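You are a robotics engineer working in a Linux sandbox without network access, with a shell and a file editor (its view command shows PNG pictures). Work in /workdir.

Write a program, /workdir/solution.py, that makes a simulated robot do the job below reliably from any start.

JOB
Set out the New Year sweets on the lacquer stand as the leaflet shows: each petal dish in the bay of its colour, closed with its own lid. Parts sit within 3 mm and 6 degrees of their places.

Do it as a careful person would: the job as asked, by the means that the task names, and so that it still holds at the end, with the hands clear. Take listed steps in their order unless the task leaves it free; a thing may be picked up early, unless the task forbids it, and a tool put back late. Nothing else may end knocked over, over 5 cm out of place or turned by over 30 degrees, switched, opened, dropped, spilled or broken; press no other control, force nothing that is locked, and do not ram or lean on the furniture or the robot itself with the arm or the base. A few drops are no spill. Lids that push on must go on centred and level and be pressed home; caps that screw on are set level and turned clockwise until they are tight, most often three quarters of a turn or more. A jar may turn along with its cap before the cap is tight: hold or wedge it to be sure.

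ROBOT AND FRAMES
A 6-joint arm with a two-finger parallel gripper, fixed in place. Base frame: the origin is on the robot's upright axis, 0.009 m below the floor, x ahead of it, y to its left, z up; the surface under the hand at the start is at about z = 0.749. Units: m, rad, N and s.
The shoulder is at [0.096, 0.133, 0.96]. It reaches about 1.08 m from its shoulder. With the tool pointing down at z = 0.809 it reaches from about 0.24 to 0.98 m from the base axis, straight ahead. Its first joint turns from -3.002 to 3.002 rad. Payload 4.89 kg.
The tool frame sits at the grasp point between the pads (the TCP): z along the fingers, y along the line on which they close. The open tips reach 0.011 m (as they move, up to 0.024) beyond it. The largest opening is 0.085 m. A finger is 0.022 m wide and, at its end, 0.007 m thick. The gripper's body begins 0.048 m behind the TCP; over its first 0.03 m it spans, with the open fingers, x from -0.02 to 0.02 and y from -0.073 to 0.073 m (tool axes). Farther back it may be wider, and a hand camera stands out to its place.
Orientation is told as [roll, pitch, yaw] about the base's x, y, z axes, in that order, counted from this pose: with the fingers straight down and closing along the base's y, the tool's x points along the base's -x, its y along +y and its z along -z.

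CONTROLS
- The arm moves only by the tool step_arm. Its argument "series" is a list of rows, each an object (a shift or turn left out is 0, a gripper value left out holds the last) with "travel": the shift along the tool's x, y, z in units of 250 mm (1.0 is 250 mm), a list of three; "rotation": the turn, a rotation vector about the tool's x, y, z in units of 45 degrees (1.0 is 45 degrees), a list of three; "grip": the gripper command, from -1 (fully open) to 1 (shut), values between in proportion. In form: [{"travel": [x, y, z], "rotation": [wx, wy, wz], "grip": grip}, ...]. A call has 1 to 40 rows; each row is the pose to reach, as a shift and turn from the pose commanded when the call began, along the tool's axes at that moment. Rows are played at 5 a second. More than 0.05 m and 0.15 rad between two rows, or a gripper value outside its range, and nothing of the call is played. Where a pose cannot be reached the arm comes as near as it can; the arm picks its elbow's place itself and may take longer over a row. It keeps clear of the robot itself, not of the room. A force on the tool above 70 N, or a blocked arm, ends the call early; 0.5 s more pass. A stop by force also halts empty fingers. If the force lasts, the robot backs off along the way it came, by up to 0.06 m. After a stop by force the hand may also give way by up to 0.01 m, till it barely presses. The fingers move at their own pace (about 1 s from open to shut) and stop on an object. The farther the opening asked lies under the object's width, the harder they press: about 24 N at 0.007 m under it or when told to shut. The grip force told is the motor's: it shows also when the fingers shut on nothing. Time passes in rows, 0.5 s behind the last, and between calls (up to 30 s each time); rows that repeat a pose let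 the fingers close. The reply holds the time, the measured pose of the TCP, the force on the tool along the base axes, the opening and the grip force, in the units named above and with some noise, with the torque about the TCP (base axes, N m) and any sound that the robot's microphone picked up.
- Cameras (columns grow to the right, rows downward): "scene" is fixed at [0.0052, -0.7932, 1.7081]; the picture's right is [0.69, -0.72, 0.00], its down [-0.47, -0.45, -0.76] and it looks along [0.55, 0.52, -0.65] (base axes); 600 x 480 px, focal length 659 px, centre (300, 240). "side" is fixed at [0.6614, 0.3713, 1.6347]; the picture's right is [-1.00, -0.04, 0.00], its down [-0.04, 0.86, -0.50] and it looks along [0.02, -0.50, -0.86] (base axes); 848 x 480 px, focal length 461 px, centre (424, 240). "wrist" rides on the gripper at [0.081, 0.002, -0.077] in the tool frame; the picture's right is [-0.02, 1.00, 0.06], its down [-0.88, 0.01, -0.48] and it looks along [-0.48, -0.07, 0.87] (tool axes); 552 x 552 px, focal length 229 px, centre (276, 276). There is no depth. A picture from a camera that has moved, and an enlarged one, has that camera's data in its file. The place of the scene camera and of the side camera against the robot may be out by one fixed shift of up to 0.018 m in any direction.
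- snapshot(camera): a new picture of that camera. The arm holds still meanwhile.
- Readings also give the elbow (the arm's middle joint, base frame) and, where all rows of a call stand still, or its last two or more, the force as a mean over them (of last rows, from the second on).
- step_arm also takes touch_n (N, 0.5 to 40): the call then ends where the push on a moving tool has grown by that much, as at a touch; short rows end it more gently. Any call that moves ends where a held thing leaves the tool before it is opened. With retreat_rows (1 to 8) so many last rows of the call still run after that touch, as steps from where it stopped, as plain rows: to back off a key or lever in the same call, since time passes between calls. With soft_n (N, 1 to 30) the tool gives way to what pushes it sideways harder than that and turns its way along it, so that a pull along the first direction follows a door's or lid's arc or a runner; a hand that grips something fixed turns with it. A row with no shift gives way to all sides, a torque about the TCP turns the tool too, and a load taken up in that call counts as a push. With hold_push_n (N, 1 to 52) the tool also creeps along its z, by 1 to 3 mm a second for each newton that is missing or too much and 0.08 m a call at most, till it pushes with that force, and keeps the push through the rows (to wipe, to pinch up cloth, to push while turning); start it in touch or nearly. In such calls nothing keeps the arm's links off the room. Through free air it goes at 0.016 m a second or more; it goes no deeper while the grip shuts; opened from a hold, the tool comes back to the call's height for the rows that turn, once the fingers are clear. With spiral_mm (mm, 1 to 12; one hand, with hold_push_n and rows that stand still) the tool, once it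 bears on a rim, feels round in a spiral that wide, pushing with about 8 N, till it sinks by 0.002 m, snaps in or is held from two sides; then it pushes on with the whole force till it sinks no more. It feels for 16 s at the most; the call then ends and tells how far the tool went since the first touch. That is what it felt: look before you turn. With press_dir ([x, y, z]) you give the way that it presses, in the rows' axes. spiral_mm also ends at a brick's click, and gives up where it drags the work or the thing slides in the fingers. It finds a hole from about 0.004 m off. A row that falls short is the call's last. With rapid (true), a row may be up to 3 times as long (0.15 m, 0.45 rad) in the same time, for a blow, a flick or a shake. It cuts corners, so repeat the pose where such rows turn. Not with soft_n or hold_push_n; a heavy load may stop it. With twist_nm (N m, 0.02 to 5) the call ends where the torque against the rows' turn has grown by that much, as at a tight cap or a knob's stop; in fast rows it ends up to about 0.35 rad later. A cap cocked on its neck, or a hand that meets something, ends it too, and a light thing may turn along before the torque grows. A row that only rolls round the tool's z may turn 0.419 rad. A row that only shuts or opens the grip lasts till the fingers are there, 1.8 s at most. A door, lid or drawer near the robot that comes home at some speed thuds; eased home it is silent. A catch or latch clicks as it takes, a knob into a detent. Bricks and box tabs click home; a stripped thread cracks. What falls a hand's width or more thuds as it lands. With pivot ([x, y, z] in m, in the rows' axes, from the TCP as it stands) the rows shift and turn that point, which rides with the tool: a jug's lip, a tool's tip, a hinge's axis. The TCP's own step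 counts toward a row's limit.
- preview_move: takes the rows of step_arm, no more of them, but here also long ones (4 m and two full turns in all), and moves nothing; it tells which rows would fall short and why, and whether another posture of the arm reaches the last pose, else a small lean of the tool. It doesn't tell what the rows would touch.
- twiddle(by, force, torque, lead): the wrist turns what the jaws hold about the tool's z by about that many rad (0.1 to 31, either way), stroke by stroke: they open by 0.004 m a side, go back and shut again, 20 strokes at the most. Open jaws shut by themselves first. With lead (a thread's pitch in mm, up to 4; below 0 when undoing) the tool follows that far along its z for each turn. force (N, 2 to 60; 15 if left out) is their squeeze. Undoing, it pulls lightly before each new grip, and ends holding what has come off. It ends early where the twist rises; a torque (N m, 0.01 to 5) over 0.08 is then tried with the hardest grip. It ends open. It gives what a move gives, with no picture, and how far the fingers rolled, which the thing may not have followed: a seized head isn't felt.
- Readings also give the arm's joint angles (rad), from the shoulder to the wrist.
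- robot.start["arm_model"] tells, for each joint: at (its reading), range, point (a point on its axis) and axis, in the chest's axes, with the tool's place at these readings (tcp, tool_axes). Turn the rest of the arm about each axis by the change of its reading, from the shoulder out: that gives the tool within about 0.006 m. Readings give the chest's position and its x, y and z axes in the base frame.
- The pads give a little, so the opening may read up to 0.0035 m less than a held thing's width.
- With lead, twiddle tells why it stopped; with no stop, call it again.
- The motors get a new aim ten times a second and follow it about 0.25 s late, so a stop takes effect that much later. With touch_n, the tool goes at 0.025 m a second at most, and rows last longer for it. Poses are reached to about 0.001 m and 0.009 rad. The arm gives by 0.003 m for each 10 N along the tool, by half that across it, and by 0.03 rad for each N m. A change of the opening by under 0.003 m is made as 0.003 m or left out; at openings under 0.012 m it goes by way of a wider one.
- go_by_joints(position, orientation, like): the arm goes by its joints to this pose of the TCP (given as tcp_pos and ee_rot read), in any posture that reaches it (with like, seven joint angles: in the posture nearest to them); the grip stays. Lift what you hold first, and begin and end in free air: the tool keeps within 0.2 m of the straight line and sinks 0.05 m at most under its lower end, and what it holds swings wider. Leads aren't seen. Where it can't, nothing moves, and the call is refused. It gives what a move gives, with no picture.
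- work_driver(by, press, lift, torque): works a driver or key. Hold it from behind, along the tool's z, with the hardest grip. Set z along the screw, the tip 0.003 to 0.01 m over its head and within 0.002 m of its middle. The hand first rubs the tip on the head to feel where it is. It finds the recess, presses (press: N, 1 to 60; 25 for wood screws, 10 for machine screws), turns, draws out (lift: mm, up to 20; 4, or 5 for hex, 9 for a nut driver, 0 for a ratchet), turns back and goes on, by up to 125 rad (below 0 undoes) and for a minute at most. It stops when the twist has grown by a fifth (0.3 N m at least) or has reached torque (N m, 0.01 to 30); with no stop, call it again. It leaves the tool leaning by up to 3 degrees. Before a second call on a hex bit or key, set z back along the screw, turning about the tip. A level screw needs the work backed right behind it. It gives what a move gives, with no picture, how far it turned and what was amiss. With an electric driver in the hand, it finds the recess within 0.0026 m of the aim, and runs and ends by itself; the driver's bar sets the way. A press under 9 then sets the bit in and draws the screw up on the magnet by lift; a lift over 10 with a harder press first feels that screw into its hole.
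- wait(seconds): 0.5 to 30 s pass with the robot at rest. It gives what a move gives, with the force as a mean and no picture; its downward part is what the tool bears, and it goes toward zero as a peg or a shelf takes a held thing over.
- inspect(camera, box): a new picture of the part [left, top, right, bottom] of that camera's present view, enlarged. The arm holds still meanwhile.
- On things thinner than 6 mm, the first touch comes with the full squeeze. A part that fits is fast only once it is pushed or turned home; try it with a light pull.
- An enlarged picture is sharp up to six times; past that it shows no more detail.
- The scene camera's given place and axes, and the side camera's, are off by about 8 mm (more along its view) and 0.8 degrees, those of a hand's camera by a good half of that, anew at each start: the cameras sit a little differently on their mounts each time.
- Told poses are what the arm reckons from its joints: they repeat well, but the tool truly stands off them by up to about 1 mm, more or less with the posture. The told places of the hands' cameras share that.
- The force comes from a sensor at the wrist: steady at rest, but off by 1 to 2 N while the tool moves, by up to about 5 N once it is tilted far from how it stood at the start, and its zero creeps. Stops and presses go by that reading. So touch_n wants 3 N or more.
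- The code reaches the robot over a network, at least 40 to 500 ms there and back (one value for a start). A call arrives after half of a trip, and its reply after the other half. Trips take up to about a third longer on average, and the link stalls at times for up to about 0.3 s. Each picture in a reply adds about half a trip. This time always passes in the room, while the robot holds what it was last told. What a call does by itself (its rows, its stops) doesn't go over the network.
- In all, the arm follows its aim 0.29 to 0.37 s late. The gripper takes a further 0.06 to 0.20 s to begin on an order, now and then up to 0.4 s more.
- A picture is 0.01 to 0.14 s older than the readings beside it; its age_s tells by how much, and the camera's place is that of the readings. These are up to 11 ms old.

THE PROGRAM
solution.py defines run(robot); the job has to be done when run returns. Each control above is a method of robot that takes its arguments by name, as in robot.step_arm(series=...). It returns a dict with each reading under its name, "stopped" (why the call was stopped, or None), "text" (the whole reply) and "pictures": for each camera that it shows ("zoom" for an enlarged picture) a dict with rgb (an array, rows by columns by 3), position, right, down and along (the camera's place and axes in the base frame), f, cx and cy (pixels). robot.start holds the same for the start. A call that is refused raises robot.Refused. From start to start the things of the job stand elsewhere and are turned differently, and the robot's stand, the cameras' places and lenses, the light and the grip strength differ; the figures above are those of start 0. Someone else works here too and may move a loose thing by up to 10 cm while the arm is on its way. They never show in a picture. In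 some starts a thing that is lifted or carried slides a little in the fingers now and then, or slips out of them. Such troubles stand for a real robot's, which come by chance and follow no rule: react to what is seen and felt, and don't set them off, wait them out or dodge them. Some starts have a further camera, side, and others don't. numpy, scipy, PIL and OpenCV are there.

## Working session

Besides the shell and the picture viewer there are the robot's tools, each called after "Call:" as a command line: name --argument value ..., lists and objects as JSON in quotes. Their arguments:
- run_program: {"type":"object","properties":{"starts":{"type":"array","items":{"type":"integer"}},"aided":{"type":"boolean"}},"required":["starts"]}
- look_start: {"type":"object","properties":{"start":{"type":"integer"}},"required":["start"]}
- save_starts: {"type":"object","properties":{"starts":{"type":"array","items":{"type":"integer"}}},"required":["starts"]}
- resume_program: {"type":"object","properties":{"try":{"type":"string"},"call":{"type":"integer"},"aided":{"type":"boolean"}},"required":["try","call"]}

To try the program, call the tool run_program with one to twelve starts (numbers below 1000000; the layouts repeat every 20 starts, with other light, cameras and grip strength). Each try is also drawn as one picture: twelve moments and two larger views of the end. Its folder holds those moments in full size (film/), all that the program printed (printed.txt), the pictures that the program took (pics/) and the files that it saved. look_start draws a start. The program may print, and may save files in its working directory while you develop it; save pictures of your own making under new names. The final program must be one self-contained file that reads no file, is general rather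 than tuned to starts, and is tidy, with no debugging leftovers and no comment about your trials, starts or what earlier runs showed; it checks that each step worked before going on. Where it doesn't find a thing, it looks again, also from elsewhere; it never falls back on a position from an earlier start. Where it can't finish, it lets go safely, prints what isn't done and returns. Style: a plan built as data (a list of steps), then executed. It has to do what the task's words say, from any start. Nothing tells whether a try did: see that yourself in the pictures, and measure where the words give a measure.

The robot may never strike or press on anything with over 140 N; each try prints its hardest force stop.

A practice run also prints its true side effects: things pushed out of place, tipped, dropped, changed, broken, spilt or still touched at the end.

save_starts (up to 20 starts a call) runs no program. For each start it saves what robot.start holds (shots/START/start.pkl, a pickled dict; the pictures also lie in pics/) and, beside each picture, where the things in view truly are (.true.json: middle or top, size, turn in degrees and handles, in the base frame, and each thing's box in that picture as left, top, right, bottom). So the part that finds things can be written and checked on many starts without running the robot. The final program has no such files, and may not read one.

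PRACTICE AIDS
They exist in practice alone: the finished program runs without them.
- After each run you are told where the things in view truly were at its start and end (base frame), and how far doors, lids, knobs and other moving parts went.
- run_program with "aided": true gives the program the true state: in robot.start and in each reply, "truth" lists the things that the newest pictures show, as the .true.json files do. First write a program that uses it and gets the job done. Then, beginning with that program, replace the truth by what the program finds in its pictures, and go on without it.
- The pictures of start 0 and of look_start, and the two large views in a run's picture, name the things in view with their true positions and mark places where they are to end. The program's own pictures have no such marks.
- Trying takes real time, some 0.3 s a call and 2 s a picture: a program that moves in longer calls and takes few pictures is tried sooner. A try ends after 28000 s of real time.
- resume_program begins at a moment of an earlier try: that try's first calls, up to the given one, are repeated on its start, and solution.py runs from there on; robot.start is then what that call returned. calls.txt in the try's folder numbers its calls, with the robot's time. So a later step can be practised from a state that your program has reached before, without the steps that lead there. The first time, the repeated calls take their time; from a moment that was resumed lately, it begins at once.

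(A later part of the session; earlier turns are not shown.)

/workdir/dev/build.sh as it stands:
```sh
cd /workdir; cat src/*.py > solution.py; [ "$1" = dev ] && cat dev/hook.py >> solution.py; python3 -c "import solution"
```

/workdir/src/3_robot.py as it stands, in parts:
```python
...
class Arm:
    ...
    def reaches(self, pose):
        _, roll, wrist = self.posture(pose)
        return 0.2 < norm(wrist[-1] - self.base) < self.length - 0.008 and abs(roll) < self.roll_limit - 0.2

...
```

```bash
cd /workdir && cat src/4_job.py
```

```text
# ---------------------------------------------------------------- the job

KINDS = ("dish", "lid")
TABLE_GUESS = 0.749         # only aims the first look; the stand tells the true height
LOOKOUT_HEIGHT = 0.33       # over the table: higher than the leaflet
PASSING = 0.014             # how much wider than a part the fingers open to pass it
STEEPEST = 52 * DEG         # the most that the hand leans
SURE = 0.72                 # the support from which a fit is believed


@dataclass
class Part:
    kind: str
    colour: str
    pose: np.ndarray = None     # where it was last seen or let go
    lost: bool = True
    seat: np.ndarray = None     # its pose on the stand, once it is seen to sit there

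    def __str__(self):
        return f"the {self.colour} {self.kind}"


def cheapest(options, surcharge):
    """Of (cost, choice) pairs, the choice that costs least together with its surcharge."""
    least, best = np.inf, None
    for cost, choice in sorted(options, key=lambda option: option[0]):
        if cost >= least:
            break
        total = cost + surcharge(choice)
        if total < least:
            least, best = total, choice
    if best is None:
        raise Trouble("it is out of reach")
    return best


class Job:
    def __init__(self, robot):
        self.robot = robot
        self.arm = Arm(robot)
        self.eye = HandCamera(robot, self.arm)
        self.parts = {(kind, colour): Part(kind, colour) for kind in KINDS for colour in COLOURS}
        self.table, self.unit = TABLE_GUESS, MM
        self.stand, self.bays = None, {}
        self.ground = []                        # the poses in which parts were seen to stand on the table
        self.held, self.hold = None, None       # the part in the hand, and its pose in the tool frame

    # ---- what is where

    def blocks(self, kind, pose=np.eye(4)):
        return [transform(pose, block * self.unit) for block in BLOCKS[kind]]

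    def edges(self, kind):
        return EDGES[kind].scaled(self.unit)

    def around(self, pose, radius, top=DISH_TOP):
        """Points round a thing, to enlarge a picture to."""
        return transform(pose, at_height(circle(radius, count=16), 0, top) * self.unit)

    def standing(self, but=None):
        """The kind and the pose of each part whose place is known."""
        return [(part.kind, part.pose if part.seat is None else self.stand @ part.seat)
                for part in self.parts.values() if not part.lost and part is not self.held and part is not but]

    def on_table(self, pose):
        return (abs(pose[2, 3] - self.table) < 0.006 and tilt_of(pose) < 3 * DEG
                and apart(pose, self.stand)[0] > STAND_RADIUS * self.unit)

    def goal(self, part):
        """The pose in which a part is to end."""
        if part.kind == "dish":
            return self.stand @ raised(self.bays[part.colour], DECK_TOP * self.unit)
        seat = self.parts["dish", part.colour].seat
        if seat is None:
            raise Trouble("its dish is not in its bay")
        return self.stand @ raised(seat, (DISH_TOP - PLUG_TOP) * self.unit)

    def misfits(self, views, kind, pose):
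        return colour_misfits(views, transform(pose, COLOUR_SPOTS[kind] * self.unit))

    def recognises(self, part, view, fit):
        """Whether a fit is a good one, and of a thing that may have the part's colour."""
        misfits = dict(zip(COLOURS, self.misfits([view], part.kind, fit.pose)))
        return fit.support > SURE and misfits[part.colour] < min(misfits.values()) + GLARE + 0.2

    def room(self, points, but):
        """The least distance from the points to the stand and the other parts.

        Beyond the ground on which the set was seen, something like the leaflet may slope upward.
        """
        things = [block for thing in [("stand", self.stand), *self.standing(but)] for block in self.blocks(*thing)]
        ground = np.vstack([self.arm.base, things[0], *(self.blocks("dish", pose)[0] for pose in self.ground)])
        beyond = outside(ground[:, :2], points[:, :2]) - 0.01
        slope = np.maximum(points[:, 2] - self.table, 0) * np.cos(60 * DEG) - beyond * np.sin(60 * DEG)
        return np.min([slope, *(outside(thing, points) for thing in things)])

    def crowding(self, part, tool, width):
        """The cost of a pose at which the open hand or the wrist comes close to anything but the part."""
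        hand = [transform(tool, block) for block in (*hand_blocks(width + PASSING), self.eye.block)]
        wrist = [joint + box(*[(-0.06, 0.06)] * 3) for joint in self.arm.posture(tool).wrist]
        points = np.vstack([filled(block) for block in hand + wrist])
        return max(0.004 - min(self.room(points, part), points[:, 2].min() - self.table), 0) / (2 * MM)

    # ---- getting about

    def lookout(self, bearing, distance):
        """A high pose from which the camera sees the table at that bearing and distance."""
        spot = frame(self.arm.base * [1, 1, 0], bearing)
        return spot @ frame((np.clip(distance, 0.4, 0.72), 0, self.table + LOOKOUT_HEIGHT),
                            turn=(0, -8 * DEG if distance > 0.72 else 0, 0)) @ HAND_DOWN

    def load(self):
        return self.blocks(self.held.kind, self.hold) if self.held else []

    def aloft(self, pose, load=()):
        """The pose, moved to where the hand passes over the whole set: upward with a load, else along the fingers."""
        tops = [block[:, 2].max() for thing in self.standing() for block in self.blocks(*thing)]
        top = max(tops + [self.table + (DECK_TOP + DISH_TOP) * self.unit])
        rise = top + 0.02 - transform(pose, np.vstack([*hand_blocks(0.01), self.eye.block, *load]))[:, 2].min()
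        return raised(pose, rise) if load else drawn_back(pose, rise / -pose[2, 2])

    def in_reach(self, tool, load):
        return all(self.arm.reaches(pose) for pose in (tool, self.aloft(tool), self.aloft(tool, load)))

    def rise(self):
        clear = self.aloft(self.arm.pose, self.load())
        if clear[2, 3] > self.arm.pose[2, 3] + 0.004:
            self.arm.move(clear)

    def travel(self, pose, gap=None):
        """Goes over the set to a pose; where the hand has to swing over far, it does so higher up."""
        self.rise()
        if tilt_of(inv(self.arm.pose) @ pose) > 25 * DEG:
            for end in (self.arm.pose, pose):
                higher = raised(end, 0.05)
                if end[2, 3] < self.table + 0.25 and self.arm.reaches(higher):
                    self.arm.move(higher)
        self.arm.move(pose, gap)

    def overlook(self, point):
        """Goes to a lookout over the point, unless it already lies well in view."""
        ray = point - self.eye.pose()[:3, 3]
        ahead, aside, down = ray @ self.arm.pose[:3, :3] * [-1, 1, 1]
        if not (down > 0.3 and -0.1 < ahead / down < 0.5 and abs(aside / down) < 0.45):
            self.travel(self.lookout(*self.arm.polar(point)), WIDE_OPEN)

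    def withdraw(self):
        self.travel(self.lookout(self.arm.polar(self.arm.pose[:3, 3])[0], 0.45), WIDE_OPEN)

    # ---- the stand

    def find_stand(self):
        """Spots the stand in any camera, moving the arm for other views if need be, and measures it."""
        views = [View(picture) for picture in self.robot.start["pictures"].values()]
        self.arm.move(raised(self.arm.pose, max(self.table + LOOKOUT_HEIGHT - self.arm.pose[2, 3], 0)))
        for bearing in (0, 0.6, 1.2, -0.6, -1.2, 0):
            spotted = [search_stand(view, (0.55, 0, self.table), 0.9, 4 * MM, np.arange(0.78, 1.17, 0.03) * MM)
                       for view in views]
            score, pose, _ = max(spotted, key=lambda entry: entry[0])
            if score > 0.28 and self.measure_stand(pose[:3, 3]):
                return
            self.arm.move(self.lookout(bearing, 0.55))
            views = [self.eye.look(), View(self.robot.snapshot(camera="scene")["pictures"]["scene"])]
        raise Trouble("the stand was not found")

    def measure_stand(self, near):
        """Views the stand from several sides, which also calibrates the camera; names its bays."""
        self.arm.move(self.lookout(*self.arm.polar(near)))
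        views = [self.eye.look(self.around(frame(near), STAND_RADIUS + 50))]
        _, pose, unit = search_stand(views[0], near, 0.24, 1.5 * MM, np.arange(0.76, 1.18, 0.015) * MM)
        if best_fit(views, EDGES["stand"].scaled(unit), [pose], UPRIGHT).support < 0.45:
            return False
        bearing, _ = self.arm.polar(pose[:3, 3])
        for roll, pitch, yaw, ahead, aside in ((25, 0, 0, -0.02, -0.12), (0, 0, -100, -0.02, 0), (0, 20, 0, 0.03, 0),
                                               (0, -15, 0, -0.12, 0), (0, 0, 100, -0.02, 0), (-25, 0, 0, -0.02, 0.12)):
            turn = Rotation.from_euler("xyz", (roll * DEG, pitch * DEG, 0)).as_rotvec()
            camera = frame(pose[:3, 3], bearing + yaw * DEG) @ frame((ahead, aside, 0.24), turn=turn)
            self.arm.move(camera @ HAND_DOWN @ frame(-self.eye.mount[:3, 3]))
            self.arm.rest()
            views.append(self.eye.look(self.around(pose, STAND_RADIUS + 15)))
        stand, unit, correction, support = calibrate(views, pose, unit)
        if support < SURE:
            return False
        self.stand, self.table, self.unit, self.eye.correction = stand, stand[2, 3], unit, correction
        for view in views:
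            view.camera = view.told @ correction
        bays = [frame(yaw=angle) @ frame((BAY_RADIUS * unit, 0, 0)) for angle in BAY_ANGLES]
        _, order = linear_sum_assignment(np.array([self.misfits(views, "bay", stand @ bay) for bay in bays]).T)
        self.bays = {colour: bays[index] for colour, index in zip(COLOURS, order)}
        return True

    def track_stand(self, near, radius):
        """Refines the stand's pose from a picture; returns whether it lay about where it was thought to."""
        view = self.eye.look(self.around(near, radius))
        view.cover(self.eye.tool_in(view), self.load())
        for kind, pose in self.standing():
            view.cover(pose, self.blocks(kind))
        fit = best_fit([view], self.edges("stand"), [self.stand], UPRIGHT)
        found = fit.support > 0.6 and abs(fit.pose[2, 3] - self.table) < 0.004
        if found:
            self.stand = fit.pose
        return found

    def find_stand_again(self):
        """Finds a stand that has been moved; the colours tell which way round it is."""
        def mismatch(stand):
            total = 0.0
            for index, (colour, bay) in enumerate(self.bays.items()):
                layers = [("bay", bay)] + [(kind, self.parts[kind, colour].seat) for kind in KINDS]
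                kind, seat = [layer for layer in layers if layer[1] is not None][-1]
                total += self.misfits([view], kind, stand @ seat)[index]
            return total

        before = self.stand
        bearing, distance = self.arm.polar(before[:3, 3])
        for swing, out in ((0, 0.1), (0.15, 0.15), (-0.15, 0.05)):
            self.travel(self.lookout(bearing + swing, min(distance + out, 0.72)))
            view = self.eye.look(self.around(before, STAND_RADIUS + 110))
            view.cover(self.eye.tool_in(view), self.load())
            _, pose, _ = search_stand(view, before[:3, 3], 0.3, 1.5 * MM, [self.unit])
            self.stand = min((pose @ frame(yaw=angle) for angle in BAY_ANGLES), key=mismatch)
            if self.track_stand(self.stand, STAND_RADIUS + 5):
                return
        self.stand = before
        raise Trouble("the stand is no longer to be seen")

    # ---- finding parts

    def note(self, part, pose):
        part.pose, part.lost, part.seat = pose, False, None
        if self.on_table(pose) and all(apart(pose, other)[0] > 0.01 for other in self.ground):
            self.ground.append(pose)

    def fit_on_table(self, view, kind, near):
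        (_, guess), = search([view], OUTLINES[kind].scaled(self.unit), frame((*near[:2], self.table)),
                             0.08, MM, FULL_TURN)
        return best_fit([view], self.edges(kind), [guess], UPRIGHT)

    def fit_askew(self, view, kind, guess):
        """The fit of a part that may have shifted and tipped a little from the guess."""
        fit = best_fit([view], self.edges(kind), [guess], FREE)
        if fit.support > 0.88:
            return fit
        tips = np.array([-10, 0, 10]) * DEG
        planes = [guess @ frame((0, 0, sink), turn=(roll, pitch, 0))
                  for sink, roll, pitch in product((-0.008, 0, 0.008), tips, tips)]
        found = [search([view], OUTLINES[kind].scaled(self.unit), plane, 0.07, MM, np.arange(-21, 22, 3) * DEG)[0]
                 for plane in planes]
        return best_fit([view], self.edges(kind), [fit.pose] + [pose for _, pose in found], FREE, hops=40)

    def scan(self, lookouts, middle, half):
        """Looks from these poses for parts that stand on the table, then closely at each likely spot."""
        views = []
        for pose in lookouts:
            self.travel(pose, WIDE_OPEN)
            views.append(self.eye.look())
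        spots, sightings = [], {kind: [] for kind in KINDS}
        for kind in KINDS:
            found = search(views, OUTLINES[kind].scaled(self.unit), frame((*middle[:2], self.table)),
                           half, 2 * MM, FULL_TURN, 16)
            spots += [(kind, pose) for score, pose in found if score > 0.3 and self.on_table(pose)][:8]
        for kind, pose in sorted(spots, key=lambda spot: -self.arm.polar(spot[1][:3, 3])[0]):
            self.overlook(pose[:3, 3])
            view = self.eye.look(self.around(pose, 60))
            fit = self.fit_on_table(view, kind, pose[:3, 3])
            is_new = all(apart(fit.pose, other)[0] > 0.02 for other, _ in sightings[kind])
            if fit.support > SURE and self.on_table(fit.pose) and is_new:
                sightings[kind].append((fit.pose, self.misfits([view], kind, fit.pose)))
        for kind in KINDS:
            self.name(kind, sightings[kind])

    def name(self, kind, sightings):
        """Shares the sightings out among the loose parts by colour, and by where these were before."""
        loose = [part for part in self.parts.values() if part.kind == kind and part.seat is None]
        costs = [[misfits[list(COLOURS).index(part.colour)] + (not part.lost and apart(part.pose, pose)[0] > 0.02)
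                  for part in loose] for pose, misfits in sightings]
        for row, column in zip(*linear_sum_assignment(np.reshape(costs, (len(sightings), len(loose))))):
            self.note(loose[column], sightings[row][0])

    def survey(self):
        """Finds all parts; where one is missing, it looks again from other places."""
        bearing, _ = self.arm.polar(self.stand[:3, 3])
        for places in ([(0.55, 0.48), (0, 0.48), (-0.55, 0.48), (-0.45, 0.8), (0, 0.8), (0.45, 0.8)],
                       [(0.8, 0.8), (0.9, 0.45), (0.25, 0.62), (-0.25, 0.62), (-0.9, 0.45), (-0.8, 0.8)]):
            self.scan([self.lookout(bearing + swing, out) for swing, out in places], self.stand[:3, 3], 0.68)
            if not any(part.lost for part in self.parts.values()):
                return

    def find_tumbled(self, part, near, half):
        """Looks from four sides for a part that may lie any way up, also on the stand or on other parts."""
        bearing, distance = self.arm.polar(near)
        views = []
        for aside, out in ((-0.2, 0.05), (0, -0.1), (0.2, 0.05), (0, 0.08)):
            self.travel(self.lookout(bearing + aside / distance, distance + out), WIDE_OPEN)
            view = self.eye.look(self.around(frame(near), half / self.unit))
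            cover_other_colours(view, part.colour, 0.012 * view.focal / norm(view.camera[:3, 3] - near))
            views.append(view)
        known = [transform(pose, self.edges(kind).points) for kind, pose in [("stand", self.stand), *self.standing()]]
        score, pose = search_tumbled(views, part.kind, self.unit, near, half, np.vstack(known))
        if score > 0.27:
            self.note(part, best_fit(views, self.edges(part.kind), [pose], FREE).pose)

    def find_again(self, part):
        """Searches ever more widely for a part."""
        near = np.r_[(self.stand if part.pose is None else part.pose)[:2, 3], self.table]
        bearing, distance = self.arm.polar(near)
        searches = [(self.scan, [self.lookout(bearing + swing, distance) for swing in (-0.12, 0.12)], near, 0.25),
                    (self.find_tumbled, part, near, 0.18), (self.survey,), (self.find_tumbled, part, near, 0.32)]
        for look, *details in searches:
            look(*details)
            if not part.lost:
                return
        raise Trouble("it is nowhere to be seen")

    # ---- picking

    def choose_grasp(self, part):
        """A grasp that is in reach at both ends of the way, leaves room, and shows the camera the part's round end."""
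        def surcharge(grasp):
            ends = [part.pose @ grasp.pose, self.goal(part) @ grasp.pose]
            if not all(self.in_reach(end, self.blocks(part.kind, inv(grasp.pose))) for end in ends):
                return np.inf
            return sum(self.crowding(part, end, grasp.width) for end in ends)

        grasps = carrying_grasps(part.kind, self.unit, np.arange(-30, 31, 5) * DEG)
        return cheapest([(yaw_of(grasp.pose @ HAND_DOWN) ** 2 / 4 + 12 * tilt_of(grasp.pose @ HAND_DOWN), grasp)
                         for grasp in grasps], surcharge)

    def sight(self, part):
        """Measures a part on the table from where the hand is; returns whether it lay as expected."""
        view = self.eye.look(self.around(part.pose, 58))
        fit = best_fit([view], self.edges(part.kind), [frame(part.pose[:3, 3], yaw_of(part.pose))], UPRIGHT)
        if fit.support < 0.85:
            fit = max(fit, self.fit_on_table(view, part.kind, part.pose[:3, 3]), key=lambda found: found.support)
        if not (self.recognises(part, view, fit) and self.on_table(fit.pose)):
            part.lost = True
            raise Trouble("it is not where it was")
        distance, angle = apart(part.pose, fit.pose)
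        self.note(part, fit.pose)
        return distance < 0.006 and angle < 5 * DEG

    def reach_down(self, tool):
        self.arm.move(drawn_back(tool, 0.03))
        if self.arm.feel(tool, 5, 0.004):
            raise Trouble("the fingers met something on the way down")

    def take(self, part, grasp):
        self.arm.grip(0)
        if abs(self.arm.gap - grasp.width) > 0.005:
            raise Trouble("the fingers did not close on it")
        self.held, self.hold = part, inv(self.arm.pose) @ part.pose

    def pick(self, part):
        for _ in range(4):
            grasp = self.choose_grasp(part)
            self.travel(self.aloft(part.pose @ grasp.pose), grasp.width + PASSING)
            if self.sight(part):
                break
        else:
            raise Trouble("it does not stay in one place")
        self.reach_down(part.pose @ grasp.pose)
        if not self.sight(part):
            raise Trouble("it moved as the hand came down")
        if apart(self.arm.pose, part.pose @ grasp.pose)[0] > 1.5 * MM:
            self.arm.feel(part.pose @ grasp.pose, 5, MM)
        self.take(part, grasp)
        self.measure_hold()

    def measure_hold(self):
        """Sees how the part lies in the fingers now."""
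        view = self.eye.look(transform(self.arm.pose @ self.hold, at_height(petal(10), 0, DISH_TOP) * self.unit))
        tool = self.eye.tool_in(view)
        fit = self.fit_askew(view, self.held.kind, tool @ self.hold)
        if fit.support < SURE:
            raise Trouble("it is not to be made out in the fingers")
        self.hold = inv(tool) @ fit.pose

    # ---- placing

    def line_up(self, part, height):
        """Brings the held part to that height over its goal, by pictures of both."""
        foot = at_height(petal(), 0) * self.unit
        for allowed in np.linspace(0.8, 1.5, 8) * MM:
            if not self.track_stand(self.goal(part), 110):
                self.find_stand_again()
                self.travel(self.aloft(self.goal(part) @ inv(self.hold), self.load()))
                continue
            self.measure_hold()
            wanted = raised(self.goal(part), height)
            misses = transform(self.arm.pose @ self.hold, foot) - transform(wanted, foot)
            if norm(misses * [1, 1, 0.4], axis=1).max() < allowed:
                return
            if misses[:, 2].mean() > 0.01 and norm(misses[:, :2], axis=1).max() > 0.008:
                self.arm.move(self.aloft(wanted @ inv(self.hold), self.load()))
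            self.arm.move(wanted @ inv(self.hold))
        raise Trouble("it could not be lined up")

    def press_home(self, part, force):
        """Lowers the held part until it bears; returns whether it then lies at its full depth."""
        home = self.goal(part) @ inv(self.hold)
        bears = self.arm.feel(raised(home, -0.01), force, 1.2 * MM)
        return bears and self.arm.pose[2, 3] - home[2, 3] < 1.5 * MM

    def place(self, part):
        depth = (BAY_TOP - DECK_TOP if part.kind == "dish" else PLUG_TOP) * self.unit
        for force in (6, 8, 12, 16):
            self.travel(self.aloft(self.goal(part) @ inv(self.hold), self.load()))
            self.line_up(part, depth + 0.005)
            if self.press_home(part, force):
                self.let_go()
                return
        raise Trouble("it does not go home")

    def let_go(self):
        if self.held:
            self.held.pose, self.held.lost = self.arm.pose @ self.hold, True
            self.held = None
        self.arm.grip(self.arm.gap + PASSING)
        self.rise()

    def check_seat(self, part, allowed):
        """Sees whether a part sits level and at full depth in its place, and notes just how."""
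        measured = part.seat is not None
        if not measured:
            part.seat, part.lost = inv(self.stand) @ self.goal(part), False
        tracked = self.track_stand(self.goal(part), 110)
        goal, edges = self.goal(part), self.edges(part.kind)
        view = self.eye.look(self.around(goal, 55))
        fit = best_fit([view], edges.only(edges.points[:, 2] > CHAMFER * self.unit + MM), [goal], FREE, hops=40)
        outline = OUTLINES[part.kind].scaled(self.unit).points
        misses = transform(fit.pose, outline) - transform(goal, outline)
        if not (tracked and self.recognises(part, view, fit) and np.abs(misses).max() < allowed):
            part.seat = None
        elif not measured:
            part.seat = inv(self.stand) @ frame(goal[:3, 3] + misses.mean(axis=0) * [1, 1, 0], yaw_of(fit.pose))
        return part.seat is not None

    # ---- after a mishap

    def retrieve(self, part):
        """Takes a part that lies askew from wherever the hand can get at it, and stands it on the table."""
        def surcharge(grasp):
            tool = part.pose @ grasp.pose
            if not self.in_reach(tool, self.blocks(part.kind, inv(grasp.pose))):
                return np.inf
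            return self.crowding(part, tool, grasp.width)

        options = []
        for grasp in all_grasps(part.kind, self.unit):
            lean_now, lean_then = tilt_of(part.pose @ grasp.pose @ HAND_DOWN), tilt_of(grasp.pose @ HAND_DOWN)
            if lean_now < STEEPEST:
                roll = self.arm.posture(part.pose @ grasp.pose).roll
                options.append((lean_now ** 2 + lean_then ** 2 + abs(roll) / 20, grasp))
        grasp = cheapest(options, surcharge)
        self.travel(self.aloft(part.pose @ grasp.pose), grasp.width + PASSING)
        self.reach_down(part.pose @ grasp.pose)
        self.take(part, grasp)
        self.put_down()

    def put_down(self):
        """Sets the held part on a free spot of the table, as nearly upright as the hand can lean."""
        def surcharge(tool):
            if not self.in_reach(tool, self.load()):
                return np.inf
            room = self.room(transform(tool, np.vstack(self.load())), self.held)
            return self.crowding(self.held, tool, self.arm.gap) + max(0.03 - room, 0) / 0.01

        tool = inv(self.hold)
        lean = Rotation.align_vectors(-UP, tool[:3, 2])[0]
        tool = frame(turn=lean.as_rotvec() * (1 - STEEPEST / max(lean.magnitude(), STEEPEST))) @ tool
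        corners = transform(tool, np.vstack(self.load()))
        tool = frame(-np.r_[corners[:, :2].mean(axis=0), corners[:, 2].min()]) @ tool
        places = [frame((*spot[:2, 3], self.table), yaw) @ tool for spot in self.ground for yaw in FULL_TURN[::6]]
        tool = cheapest([(np.dot(apart(self.arm.pose, place), (2, 0.2)), place) for place in places], surcharge)
        self.travel(self.aloft(tool, self.load()))
        self.arm.move(raised(tool, 0.04))
        self.arm.feel(raised(tool, -0.015), 4, 2 * MM)
        self.let_go()

    def free_hand(self):
        """Leaves the hand empty and clear of everything."""
        for _ in range(3):
            try:
                self.arm.rest(1.5)
                if self.held and self.arm.gap > 0.005:
                    self.put_down()
                else:
                    self.let_go()
                return
            except Trouble as trouble:
                print(f"Freeing the hand: {trouble}.")
        raise Trouble("the hand could not be freed")

    # ---- the steps

    def advance(self, part):
        """Takes a part one stage on: from lying askew to the table, or from the table to its place."""
        if part.lost:
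            self.find_again(part)
        if self.on_table(part.pose):
            self.pick(part)
            self.place(part)
            if not self.check_seat(part, 2 * MM):
                raise Trouble("it does not sit right")
            return
        if np.less(apart(part.pose, self.goal(part)), (0.004, 4 * DEG)).all():
            self.travel(self.aloft(part.pose @ self.choose_grasp(part).pose), WIDE_OPEN)
            if self.check_seat(part, 2 * MM):
                return
        self.retrieve(part)

    def set_out(self, kind, colour):
        """Brings one part to its place, starting afresh after any mishap."""
        part, dish = self.parts[kind, colour], self.parts["dish", colour]
        for _ in range(8):
            if part.seat is not None or (kind == "lid" and dish.seat is None):
                return
            try:
                self.advance(part)
            except Trouble as trouble:
                print(f"Setting out {part}: {trouble}.")
                self.free_hand()
                part.lost = True

    def review(self, kind, colour):
        """Sees from above that a part still sits in its place, and sets it out again if it doesn't."""
        part = self.parts[kind, colour]
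        if part.seat is not None:
            self.overlook(self.goal(part)[:3, 3])
            if not self.track_stand(self.stand, STAND_RADIUS + 5):
                self.find_stand_again()
            part.lost = not self.check_seat(part, 3 * MM)
        self.set_out(kind, colour)


def make_plan():
    """The leaflet's steps: the stand, then the five dishes, then the five lids."""
    plan = [(Job.find_stand,), (Job.survey,)]
    plan += [(step, kind, colour) for kind in KINDS for step in (Job.set_out, Job.review) for colour in COLOURS]
    return plan + [(Job.withdraw,)]


def carry_out(job, plan):
    """Runs the steps in turn; returns whether it came to their end."""
    try:
        for step, *details in plan:
            step(job, *details)
    except (Trouble, job.robot.Refused) as trouble:
        print(f"Stopped: {trouble}.")
        return False
    return True


def run(robot):
    job = Job(robot)
    if not carry_out(job, make_plan()):
        carry_out(job, [(Job.free_hand,), (Job.withdraw,)])
    undone = [str(part) for part in job.parts.values() if part.seat is None]
    print(f"Not set out: {', '.join(undone)}." if undone else "All five dishes are set out and closed.")
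```

```bash
cd /workdir && sed -i 's/return 0.2 < norm(wrist\[-1\] - self.base)/return 0.1 < norm(wrist[-1] - self.base)/' src/3_robot.py && grep -n "return 0.1 <" src/3_robot.py && sh dev/build.sh dev && cat dev/sub.py dev/lib.py dev/mont.py
```

```text
49:        return 0.1 < norm(wrist[-1] - self.base) < self.length - 0.008 and abs(roll) < self.roll_limit - 0.2
def sub(path,old,new,count=1):
    s=open(path).read()
    assert s.count(old)>=1,('missing',old[:60])
    assert count==0 or s.count(old)==count,('count',s.count(old),old[:60])
    open(path,'w').write(s.replace(old,new))
def between(path,a,b,new):
    s=open(path).read(); i=s.index(a); j=s.index(b,i) if b else len(s)
    open(path,'w').write(s[:i]+new+s[j:])
import glob,pickle,sys,time
sys.path[:0]=['/workdir','/workdir/dev']
for _f in sorted(glob.glob('/workdir/src/*.py')): exec(compile(open(_f).read(),_f,'exec'))
from mont import mont
from tools_truth import truth
np.set_printoptions(suppress=True,linewidth=200)
def tool_of(r):
    T=frame(r['tcp_pos']); T[:3,:3]=Rotation.from_euler('xyz',r['ee_rot']).as_matrix()@np.diag([-1.,1,-1]); return T
import functools
@functools.cache
def mount(s):
    st=pickle.load(open(f'/workdir/shots/{s}/start.pkl','rb')); return inv(tool_of(st))@View(st['pictures']['wrist']).told
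def view_of(r,s,cor=np.eye(4),gap=.085):
    v=View(list(r['pictures'].values())[0],cor); v.cover(v.told@inv(mount(s)),hand_blocks(gap)); return v
def draw(v,edges=None,pose=None,k=2):
    im=cv2.resize(v.rgb.astype(np.uint8),None,fx=k,fy=k,interpolation=cv2.INTER_CUBIC)
    cs,_=cv2.findContours(cv2.resize(v.covered,None,fx=k,fy=k),cv2.RETR_LIST,cv2.CHAIN_APPROX_NONE); cv2.drawContours(im,cs,-1,(0,255,255),1)
    if edges is not None:
        m=match_edges(v,edges,pose,.35*MM); ok={tuple(p) for p,e in zip(m.points,m.misses(pose)) if abs(e)<.3*MM}
        P=transform(pose,edges.points); rays=v.camera[:3,3]-P; px=v.project(P)
        sh=(edges.facing @ pose[:3, :3].T @ rays[:, :, None] > 0).any(axis=(1, 2))&v.shows(px)
        for p,q in zip(edges.points[sh],px[sh]):
            cv2.circle(im,tuple(np.round(((q+.5)*k-.5)*16).astype(int)),24,(0,255,0) if tuple(p) in ok else (255,0,255),-1,cv2.LINE_AA,4)
    return im
S12=(1,2,3,4,5,6,7,8,9,10,15,16)
def drops():
    out=[]
    for f in sorted(glob.glob('/workdir/runs/007_start*/drops.pkl')):
        for i,d in enumerate(pickle.load(open(f,'rb'))):
            d['name']=f.split('/')[-2][9:]+f'.{i}'; d['t']=d['truth'][f"{d['colour']} petal {d['kind']}"]; out.append(d)
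    return out
def drop_views(d):
    vs=[View(p,d['cor']) for p in d['pics']]
    for v in vs: v.cover(v.told@inv(d['mount']),hand_blocks(.085))
    return vs
import sys
from PIL import Image
def mont(files,out,cols=3,scale=1):
    ims=[Image.open(f).convert('RGB') if isinstance(f,str) else Image.fromarray(f) for f in files]
    ims=[i.resize((int(i.width*scale),int(i.height*scale)),Image.LANCZOS) for i in ims] if scale!=1 else ims
    w=max(i.width for i in ims);h=max(i.height for i in ims)
    rows=(len(ims)+cols-1)//cols
    m=Image.new('RGB',(w*cols,h*rows))
    for k,i in enumerate(ims): m.paste(i,(w*(k%cols),h*(k//cols)))
    m.save(out)
if __name__=='__main__':
    mont(sys.argv[4:],sys.argv[1],int(sys.argv[2]),float(sys.argv[3]))
```

Call:
run_program --starts '[1,5,6,8]' --aided true

```text
start 1: the program ran to its end; ended at 413 s after 298 calls; force stops 0; side effects: none; picture: runs/008_start1/film.png
truly, at the start (base frame, m): lacquer sweets stand middle [0.589, 0.361, 0.753], turned -38.0 degrees; pink petal dish middle [0.4, 0.477, 0.758], turned 22.0 degrees; pink petal lid middle [0.838, 0.231, 0.756], turned 112.0 degrees; yellow petal dish middle [0.687, 0.105, 0.758], turned -173.0 degrees; yellow petal lid middle [0.235, 0.532, 0.756], turned -127.0 degrees; green petal dish middle [0.628, 0.002, 0.758], turned 76.0 degrees; green petal lid middle [0.677, 0.538, 0.756], turned 142.0 degrees; blue petal dish middle [0.358, 0.58, 0.758], turned -78.0 degrees; blue petal lid middle [0.788, 0.06, 0.756], turned -129.0 degrees; white petal dish middle [0.565, 0.666, 0.758], turned 82.0 degrees; white petal lid middle [0.836, 0.352, 0.756], turned 113.0 degrees
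truly, at the end (base frame, m): lacquer sweets stand middle [0.589, 0.361, 0.753], turned -38.0 degrees; pink petal dish middle [0.641, 0.426, 0.776], turned 52.0 degrees; pink petal lid middle [0.641, 0.426, 0.804], turned 52.0 degrees; yellow petal dish middle [0.544, 0.43, 0.776], turned 124.0 degrees; yellow petal lid middle [0.544, 0.43, 0.804], turned 124.0 degrees; green petal dish middle [0.51, 0.339, 0.776], turned -165.0 degrees; green petal lid middle [0.51, 0.34, 0.804], turned -165.0 degrees; blue petal dish middle [0.587, 0.279, 0.776], turned -93.0 degrees; blue petal lid middle [0.587, 0.279, 0.804], turned -93.0 degrees; white petal dish middle [0.667, 0.333, 0.776], turned -21.0 degrees; white petal lid middle [0.667, 0.333, 0.804], turned -20.0 degrees
All five dishes are set out and closed.
END worst [1.8 1.  0. ]

start 5: the program ran to its end; ended at 479 s after 312 calls; force stops 0; side effects: none; picture: runs/008_start5/film.png
truly, at the start (base frame, m): lacquer sweets stand middle [0.41, 0.394, 0.753], turned 65.0 degrees; pink petal dish middle [0.671, 0.089, 0.758], turned -77.0 degrees; pink petal lid middle [0.543, 0.235, 0.755], turned 72.0 degrees; yellow petal dish middle [0.507, 0.658, 0.758], turned 105.0 degrees; yellow petal lid middle [0.423, 0.748, 0.755], turned 145.0 degrees; green petal dish middle [0.279, 0.723, 0.758], turned -112.0 degrees; green petal lid middle [0.814, 0.278, 0.755], turned 179.0 degrees; blue petal dish middle [0.2, 0.708, 0.758], turned -141.0 degrees; blue petal lid middle [0.228, 0.574, 0.755], turned -88.0 degrees; white petal dish middle [0.672, 0.338, 0.758], turned -118.0 degrees; white petal lid middle [0.608, 0.591, 0.755], turned 94.0 degrees
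truly, at the end (base frame, m): lacquer sweets stand middle [0.41, 0.394, 0.753], turned 65.0 degrees; pink petal dish middle [0.343, 0.425, 0.773], turned 155.0 degrees; pink petal lid middle [0.343, 0.424, 0.799], turned 155.0 degrees; yellow petal dish middle [0.359, 0.34, 0.773], turned -133.0 degrees; yellow petal lid middle [0.36, 0.34, 0.799], turned -133.0 degrees; green petal dish middle [0.446, 0.33, 0.773], turned -61.0 degrees; green petal lid middle [0.447, 0.33, 0.799], turned -61.0 degrees; blue petal dish middle [0.483, 0.408, 0.773], turned 11.0 degrees; blue petal lid middle [0.483, 0.409, 0.799], turned 11.0 degrees; white petal dish middle [0.419, 0.468, 0.773], turned 83.0 degrees; white petal lid middle [0.419, 0.468, 0.799], turned 83.0 degrees
Setting out the pink lid: it slipped out of the fingers.
All five dishes are set out and closed.
END worst [1.5 0.  0. ]

start 6: the program ran to its end; ended at 438 s after 313 calls; force stops 0; side effects: none; picture: runs/008_start6/film.png
truly, at the start (base frame, m): lacquer sweets stand middle [0.488, 0.375, 0.743], turned -50.0 degrees; pink petal dish middle [0.739, 0.206, 0.747], turned -3.0 degrees; pink petal lid middle [0.278, 0.575, 0.745], turned -60.0 degrees; yellow petal dish middle [0.639, 0.096, 0.747], turned -22.0 degrees; yellow petal lid middle [0.846, 0.377, 0.745], turned 49.0 degrees; green petal dish middle [0.384, 0.603, 0.747], turned -122.0 degrees; green petal lid middle [0.235, 0.662, 0.745], turned 161.0 degrees; blue petal dish middle [0.591, -0.008, 0.747], turned 155.0 degrees; blue petal lid middle [0.599, 0.597, 0.745], turned -32.0 degrees; white petal dish middle [0.599, 0.176, 0.747], turned -103.0 degrees; white petal lid middle [0.47, 0.671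, 0.745], turned 147.0 degrees
truly, at the end (base frame, m): lacquer sweets stand middle [0.488, 0.375, 0.743], turned -50.0 degrees; pink petal dish middle [0.543, 0.421, 0.762], turned 40.0 degrees; pink petal lid middle [0.543, 0.421, 0.787], turned 40.0 degrees; yellow petal dish middle [0.46, 0.441, 0.762], turned 112.0 degrees; yellow petal lid middle [0.46, 0.44, 0.787], turned 112.0 degrees; green petal dish middle [0.416, 0.37, 0.762], turned -176.0 degrees; green petal lid middle [0.416, 0.37, 0.787], turned -176.0 degrees; blue petal dish middle [0.471, 0.305, 0.762], turned -104.0 degrees; blue petal lid middle [0.471, 0.305, 0.787], turned -104.0 degrees; white petal dish middle [0.549, 0.337, 0.762], turned -32.0 degrees; white petal lid middle [0.549, 0.337, 0.787], turned -32.0 degrees
Setting out the yellow lid: it slipped out of the fingers.
All five dishes are set out and closed.
END worst [2. 0. 0.]

start 8: the program ran to its end; ended at 618 s after 365 calls; force stops 0; side effects: none; picture: runs/008_start8/film.png
truly, at the start (base frame, m): lacquer sweets stand middle [0.503, 0.439, 0.748], turned -46.0 degrees; pink petal dish middle [0.509, 0.844, 0.753], turned 98.0 degrees; pink petal lid middle [0.749, 0.53, 0.75], turned 138.0 degrees; yellow petal dish middle [0.379, 0.677, 0.753], turned -47.0 degrees; yellow petal lid middle [0.463, 0.184, 0.75], turned 48.0 degrees; green petal dish middle [0.302, 0.575, 0.753], turned -6.0 degrees; green petal lid middle [0.702, 0.291, 0.75], turned -119.0 degrees; blue petal dish middle [0.788, 0.265, 0.753], turned 64.0 degrees; blue petal lid middle [0.66, 0.611, 0.75], turned -15.0 degrees; white petal dish middle [0.166, 0.683, 0.753], turned -7.0 degrees; white petal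 lid middle [0.945, 0.276, 0.75], turned -47.0 degrees
truly, at the end (base frame, m): lacquer sweets stand middle [0.503, 0.439, 0.748], turned -46.0 degrees; pink petal dish middle [0.556, 0.491, 0.769], turned 44.0 degrees; pink petal lid middle [0.556, 0.491, 0.795], turned 44.0 degrees; yellow petal dish middle [0.47, 0.506, 0.769], turned 116.0 degrees; yellow petal lid middle [0.47, 0.506, 0.795], turned 116.0 degrees; green petal dish middle [0.429, 0.429, 0.769], turned -172.0 degrees; green petal lid middle [0.429, 0.429, 0.795], turned -172.0 degrees; blue petal dish middle [0.49, 0.366, 0.769], turned -100.0 degrees; blue petal lid middle [0.49, 0.366, 0.795], turned -100.0 degrees; white petal dish middle [0.568, 0.406, 0.769], turned -27.0 degrees; white petal lid middle [0.568, 0.406, 0.795], turned -27.0 degrees
  SEAT False the blue dish 0.003 False ([0.49, 0.366, 0.769], -100.0, 0)
Setting out the blue lid: it slipped out of the fingers.
Setting out the green lid: it slipped out of the fingers.
All five dishes are set out and closed.
END worst [2.5 1.  0. ]
```

```bash
cd /workdir; grep -n "review dish blue" runs/008_start8/log.txt; sed -n '/== review dish white/,/== lid yellow/p' runs/008_start8/log.txt | cut -c1-170
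```

```text
124:[157 281s] == review dish blue
[153 277s] == review dish white
[155 281s]    fit track_stand 0.99 [502.2, 439.5, 735.8] yaw 44.6 tilt 0.0
[156 281s]    fit track_stand 0.99 [502.1, 439.5, 736.0] yaw 44.6 tilt 0.0
[157 281s]    fit check_seat 1.0 [567.6, 406.2, 751.2] yaw -27.0 tilt 0.4
[157 281s]   SEAT True the white dish 0.003 [-0.8, 0.4] ([0.568, 0.406, 0.769], -27.0, 0)
[157 281s] == dish white
[157 281s] == review dish blue
[158 281s]    fit track_stand 0.97 [502.1, 439.5, 735.9] yaw 44.5 tilt 0.0
[159 281s]    fit track_stand 0.95 [502.1, 439.5, 736.0] yaw 44.6 tilt 0.0
[160 281s]    fit check_seat 0.98 [490.8, 369.2, 752.6] yaw -100.0 tilt 5.3
[160 281s]   SEAT False the blue dish 0.003 False ([0.49, 0.366, 0.769], -100.0, 0)
[160 281s] == dish blue
[166 292s]    fit fit_on_table 0.58 [659.6, 611.4, 709.5] yaw -14.6 tilt 0.0
[167 292s]    fit fit_on_table 1.0 [659.5, 611.3, 735.4] yaw -14.5 tilt 0.0
[169 296s]    fit fit_on_table 0.61 [702.1, 292.0, 709.8] yaw -119.2 tilt 0.0
[171 300s]    fit fit_on_table 0.65 [463.0, 184.2, 710.0] yaw 48.5 tilt 0.0
[173 304s]    fit fit_on_table 0.93 [701.8, 291.6, 735.7] yaw -119.2 tilt 0.0
[175 307s]    fit fit_on_table 0.98 [463.0, 184.1, 735.8] yaw 48.5 tilt 0.0
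[175 307s]   sighting lid [660.0, 611.0, 735.0] [5.0, 1.1, 8.0, 8.0, 5.9]
[175 307s]   sighting lid [702.0, 292.0, 736.0] [5.7, 8.5, 0.6, 6.4, 8.7]
[175 307s]   sighting lid [463.0, 184.0, 736.0] [6.8, 9.8, 7.3, 0.8, 8.9]
[183 321s]   tumbled score 0.39
[183 321s]    fit find_tumbled 0.51 [489.9, 367.3, 751.4] yaw -99.8 tilt 0.9
[183 321s]   tumbled False ([0.49, 0.366, 0.769], -100.0, 0)
[185 344s]    fit track_stand 0.99 [502.5, 439.3, 735.6] yaw 44.6 tilt 0.0
[186 344s]    fit check_seat 0.98 [490.7, 366.3, 750.9] yaw -99.9 tilt 0.6
[186 344s]   SEAT True the blue dish 0.002 [-0.03, 0.5] ([0.49, 0.366, 0.769], -100.0, 0)
[186 344s] == review dish green
[189 352s]    fit track_stand 0.99 [502.3, 439.8, 735.9] yaw 44.6 tilt 0.0
[190 352s]    fit track_stand 0.99 [502.4, 439.8, 735.8] yaw 44.6 tilt 0.0
[191 352s]    fit check_seat 1.0 [429.1, 428.9, 751.4] yaw -171.6 tilt 0.3
[191 352s]   SEAT True the green dish 0.003 [-0.17, 0.22] ([0.429, 0.429, 0.769], -172.0, 0)
[191 352s] == dish green
[191 352s] == review dish yellow
[192 352s]    fit track_stand 0.99 [502.4, 439.8, 735.9] yaw 44.6 tilt 0.0
[193 352s]    fit track_stand 0.99 [502.4, 439.8, 735.8] yaw 44.5 tilt 0.0
[194 352s]    fit check_seat 1.0 [469.2, 505.7, 751.1] yaw 116.1 tilt 0.2
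[194 352s]   SEAT True the yellow dish 0.003 [-0.5, 0.43] ([0.469, 0.505, 0.769], 116.0, 0)
[194 352s] == dish yellow
[194 352s] == review dish pink
[196 358s]    fit track_stand 0.99 [502.7, 439.5, 736.4] yaw 44.6 tilt 0.0
[197 358s]    fit track_stand 0.97 [502.7, 439.4, 736.2] yaw 44.6 tilt 0.0
[198 358s]    fit check_seat 1.0 [555.1, 491.0, 752.1] yaw 44.5 tilt 0.7
[198 358s]   SEAT True the pink dish 0.003 [-0.23, 0.08] ([0.556, 0.491, 0.769], 44.0, 0)
[198 358s] == dish pink
[198 358s] == lid white
[200 364s]    fit sight 0.93 [945.4, 276.5, 735.1] yaw -46.7 tilt 0.0
[203 369s]    fit sight 0.95 [945.5, 276.6, 735.4] yaw -46.7 tilt 0.0
[203 369s]   take twist 0.0 lean 15.0 tool lean 15.0 w 14.4 crowd 0.0
[205 371s]    fit fit_askew 0.97 [945.9, 277.1, 735.6] yaw -46.7 tilt 0.6
[205 371s]   hold [13.3, 0.5, 39.1] [0.0, 15.2, -0.3] gap 0.0143 ([0.945, 0.277, 0.75], -47.0, 0)
[208 377s]    fit track_stand 0.97 [503.0, 439.6, 735.7] yaw 44.5 tilt 0.0
[209 377s]    fit fit_askew 0.94 [567.9, 405.2, 804.6] yaw -27.1 tilt 0.3
[209 377s]   hold [13.2, 0.5, 39.2] [-0.0, 15.2, -0.1] gap 0.0143 ([0.567, 0.405, 0.82], -27.0, 1)
[211 380s]    fit track_stand 0.95 [503.2, 439.7, 735.6] yaw 44.5 tilt 0.0
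[212 380s]    fit fit_askew 0.96 [568.5, 405.9, 790.9] yaw -27.1 tilt 0.1
[212 380s]   hold [13.2, 0.6, 39.2] [-0.0, 15.3, -0.1] gap 0.0143 ([0.568, 0.405, 0.806], -27.0, 1)
[212 380s]   press before err [0.25, -0.68, 11.06] [-0.17, -0.04, -0.06]
[213 385s]    stopped: stopped in row 13: the force on the tool changed by as much  [-0.3, -0.4, 0.1] 0.0143
[213 385s]   press True err [0.32, 0.56, -0.13] [-0.06, -0.04, -0.03]
[216 389s]    fit track_stand 0.97 [503.0, 439.6, 735.7] yaw 44.5 tilt 0.0
[217 389s]    fit check_seat 0.9 [568.6, 406.7, 779.8] yaw -27.1 tilt 0.7
[217 389s]   SEAT True the white lid 0.002 [-0.86, 1.09] ([0.568, 0.406, 0.795], -27.0, 0)
[217 389s] == lid blue
[220 395s]    fit sight 0.99 [660.3, 611.4, 735.5] yaw -14.6 tilt 0.0
[223 400s]    fit sight 0.94 [660.4, 611.2, 735.4] yaw -14.4 tilt 0.0
[223 400s]   take twist 0.0 lean 0.0 tool lean 0.0 w 14.4 crowd 0.0
[225 403s]    fit fit_askew 0.98 [660.3, 612.5, 736.0] yaw -14.4 tilt 0.6
[225 403s]   hold [6.3, 0.6, 40.1] [0.3, 0.1, 0.3] gap 0.0143 ([0.66, 0.612, 0.75], -14.0, 0)
[226 405s]    stopped: stopped in row 6: the held thing left the tool; the commande [0.1, -0.7, -0.5] 0.0
[226 405s] Setting out the blue lid: it slipped out of the fingers.
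[234 418s]    fit fit_on_table 0.35 [641.8, 718.3, 783.4] yaw 112.5 tilt 0.0
[236 421s]    fit fit_on_table 0.34 [653.1, 736.2, 740.6] yaw 115.6 tilt 0.0
[237 421s]    fit fit_on_table 0.99 [656.3, 612.7, 736.0] yaw -13.9 tilt 0.0
[238 421s]    fit fit_on_table 0.6 [656.4, 612.7, 710.0] yaw -13.9 tilt 0.0
[240 425s]    fit fit_on_table 0.39 [761.6, 694.6, 748.1] yaw 164.7 tilt 0.0
[241 425s]    fit fit_on_table 0.64 [749.2, 531.0, 709.8] yaw 137.8 tilt 0.0
[242 425s]    fit fit_on_table 0.99 [749.2, 531.0, 735.6] yaw 137.8 tilt 0.0
[242 425s]   sighting lid [656.0, 613.0, 736.0] [5.0, 1.1, 8.0, 8.0, 5.9]
[242 425s]   sighting lid [749.0, 531.0, 736.0] [5.1, 7.3, 8.1, 8.0, 0.5]
[244 430s]    fit sight 0.98 [656.8, 612.6, 735.5] yaw -13.8 tilt 0.0
[247 435s]    fit sight 0.95 [657.2, 612.5, 735.5] yaw -13.8 tilt 0.0
[247 435s]   take twist 0.0 lean 0.0 tool lean 0.0 w 14.4 crowd 0.0
[249 438s]    fit fit_askew 0.95 [656.8, 613.3, 735.7] yaw -13.6 tilt 1.1
[249 438s]   hold [6.9, 0.6, 39.8] [0.3, 1.3, -0.2] gap 0.0143 ([0.657, 0.613, 0.75], -14.0, 0)
[252 444s]    fit track_stand 0.91 [502.9, 439.7, 735.7] yaw 44.5 tilt 0.0
[253 444s]    fit fit_askew 0.98 [491.3, 365.6, 829.3] yaw -95.0 tilt 1.4
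[253 444s]   hold [6.1, -0.1, 39.2] [5.2, -0.3, -0.3] gap 0.0143 ([0.491, 0.366, 0.844], -95.0, 2)
[255 448s]    fit track_stand 0.94 [502.9, 439.4, 735.7] yaw 44.5 tilt 0.0
[256 448s]    fit fit_askew 0.95 [491.6, 367.3, 790.9] yaw -100.0 tilt 1.0
[256 448s]   hold [6.4, -0.0, 39.3] [5.1, 0.5, 0.1] gap 0.0143 ([0.491, 0.367, 0.806], -100.0, 0)
[258 451s]    fit track_stand 0.95 [502.9, 439.4, 735.7] yaw 44.5 tilt 0.0
[259 451s]    fit fit_askew 0.95 [491.6, 366.9, 790.7] yaw -99.9 tilt 0.3
[259 451s]   hold [6.4, -0.1, 39.2] [5.1, 0.5, -0.1] gap 0.0143 ([0.491, 0.367, 0.806], -100.0, 1)
[259 451s]   press before err [-0.44, 0.11, 10.77] [-0.15, 0.09, -0.02]
[260 455s]    stopped: stopped in row 14: the force on the tool changed by as much  [0.0, -1.0, 0.5] 0.0143
[260 455s]   press True err [0.21, -0.61, -0.43] [-0.03, 0.08, -0.01]
[263 459s]    fit track_stand 0.92 [502.8, 439.3, 735.7] yaw 44.6 tilt 0.0
[264 459s]    fit check_seat 0.92 [490.9, 366.4, 779.8] yaw -99.6 tilt 0.5
[264 459s]   SEAT True the blue lid 0.002 [-0.33, 0.24] ([0.49, 0.366, 0.795], -100.0, 0)
[264 459s] == lid green
[266 464s]    fit sight 0.97 [702.8, 291.4, 735.3] yaw -119.2 tilt 0.0
[269 469s]    fit sight 0.89 [703.0, 290.8, 735.4] yaw -119.3 tilt 0.0
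[269 469s]   take twist 0.0 lean 0.0 tool lean 0.0 w 14.4 crowd 0.0
[271 471s]    fit fit_askew 0.94 [703.3, 290.9, 735.8] yaw -119.3 tilt 0.6
[271 471s]   hold [6.7, 0.6, 39.9] [-0.2, 0.7, -0.2] gap 0.0143 ([0.703, 0.291, 0.75], -119.0, 0)
[272 474s]    stopped: stopped in row 6: the held thing left the tool; the commande [-0.2, -0.7, -0.6] 0.0
[272 474s] Setting out the green lid: it slipped out of the fingers.
[280 489s]    fit fit_on_table 0.99 [749.0, 530.7, 735.3] yaw 137.8 tilt 0.0
[281 489s]    fit fit_on_table 0.99 [697.6, 291.6, 735.8] yaw -118.2 tilt 0.0
[283 493s]    fit fit_on_table 0.96 [462.8, 183.9, 735.7] yaw 48.5 tilt 0.0
[285 497s]    fit fit_on_table 0.65 [697.0, 291.4, 709.8] yaw -118.3 tilt 0.0
[285 497s]   sighting lid [749.0, 531.0, 735.0] [5.1, 7.2, 8.1, 8.0, 0.5]
[285 497s]   sighting lid [698.0, 292.0, 736.0] [5.5, 8.3, 0.7, 6.2, 8.5]
[285 497s]   sighting lid [463.0, 184.0, 736.0] [6.7, 9.7, 7.2, 0.8, 8.9]
[287 503s]    fit sight 0.96 [697.9, 290.9, 735.4] yaw -118.2 tilt 0.0
[290 508s]    fit sight 0.93 [697.7, 290.4, 735.2] yaw -118.2 tilt 0.0
[290 508s]   take twist 0.0 lean 0.0 tool lean 0.0 w 14.4 crowd 0.0
[292 510s]    fit fit_askew 0.94 [698.5, 290.2, 735.5] yaw -118.1 tilt 0.6
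[292 510s]   hold [5.7, 0.6, 40.3] [0.1, 0.5, -0.1] gap 0.0143 ([0.698, 0.29, 0.75], -118.0, 0)
[296 524s]    fit track_stand 0.94 [502.6, 439.7, 735.7] yaw 44.5 tilt 0.0
[297 524s]    fit fit_askew 0.94 [429.2, 428.7, 829.4] yaw -168.1 tilt 2.0
[297 524s]   hold [5.1, 0.1, 41.0] [3.8, -1.5, -0.3] gap 0.0143 ([0.43, 0.429, 0.844], -168.0, 2)
[299 527s]    fit track_stand 0.92 [502.4, 439.6, 735.7] yaw 44.6 tilt 0.0
[300 527s]    fit fit_askew 0.9 [428.8, 429.4, 791.3] yaw -171.4 tilt 0.3
[300 527s]   hold [5.2, 0.2, 40.9] [3.8, -1.5, 0.0] gap 0.0143 ([0.429, 0.43, 0.806], -172.0, 0)
[302 530s]    fit track_stand 0.9 [502.3, 439.5, 735.7] yaw 44.5 tilt 0.0
[303 530s]    fit fit_askew 0.93 [429.7, 428.9, 790.9] yaw -171.7 tilt 0.3
[303 530s]   hold [5.1, 0.2, 40.9] [3.9, -1.5, 0.0] gap 0.0143 ([0.43, 0.429, 0.806], -172.0, 1)
[303 530s]   press before err [-0.71, -0.09, 10.75] [0.22, -0.27, -0.06]
[304 535s]    stopped: stopped in row 13: the force on the tool changed by as much  [-0.2, -0.3, 0.3] 0.0143
[304 535s]   press True err [0.29, -0.13, -0.15] [0.22, -0.27, -0.06]
[307 539s]    fit track_stand 0.91 [502.4, 439.6, 735.9] yaw 44.5 tilt 0.0
[308 539s]    fit check_seat 1.0 [429.0, 428.6, 780.0] yaw -171.5 tilt 0.4
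[308 539s]   SEAT True the green lid 0.002 [0.03, -0.0] ([0.429, 0.429, 0.795], -172.0, 0)
[308 539s] == lid yellow
```

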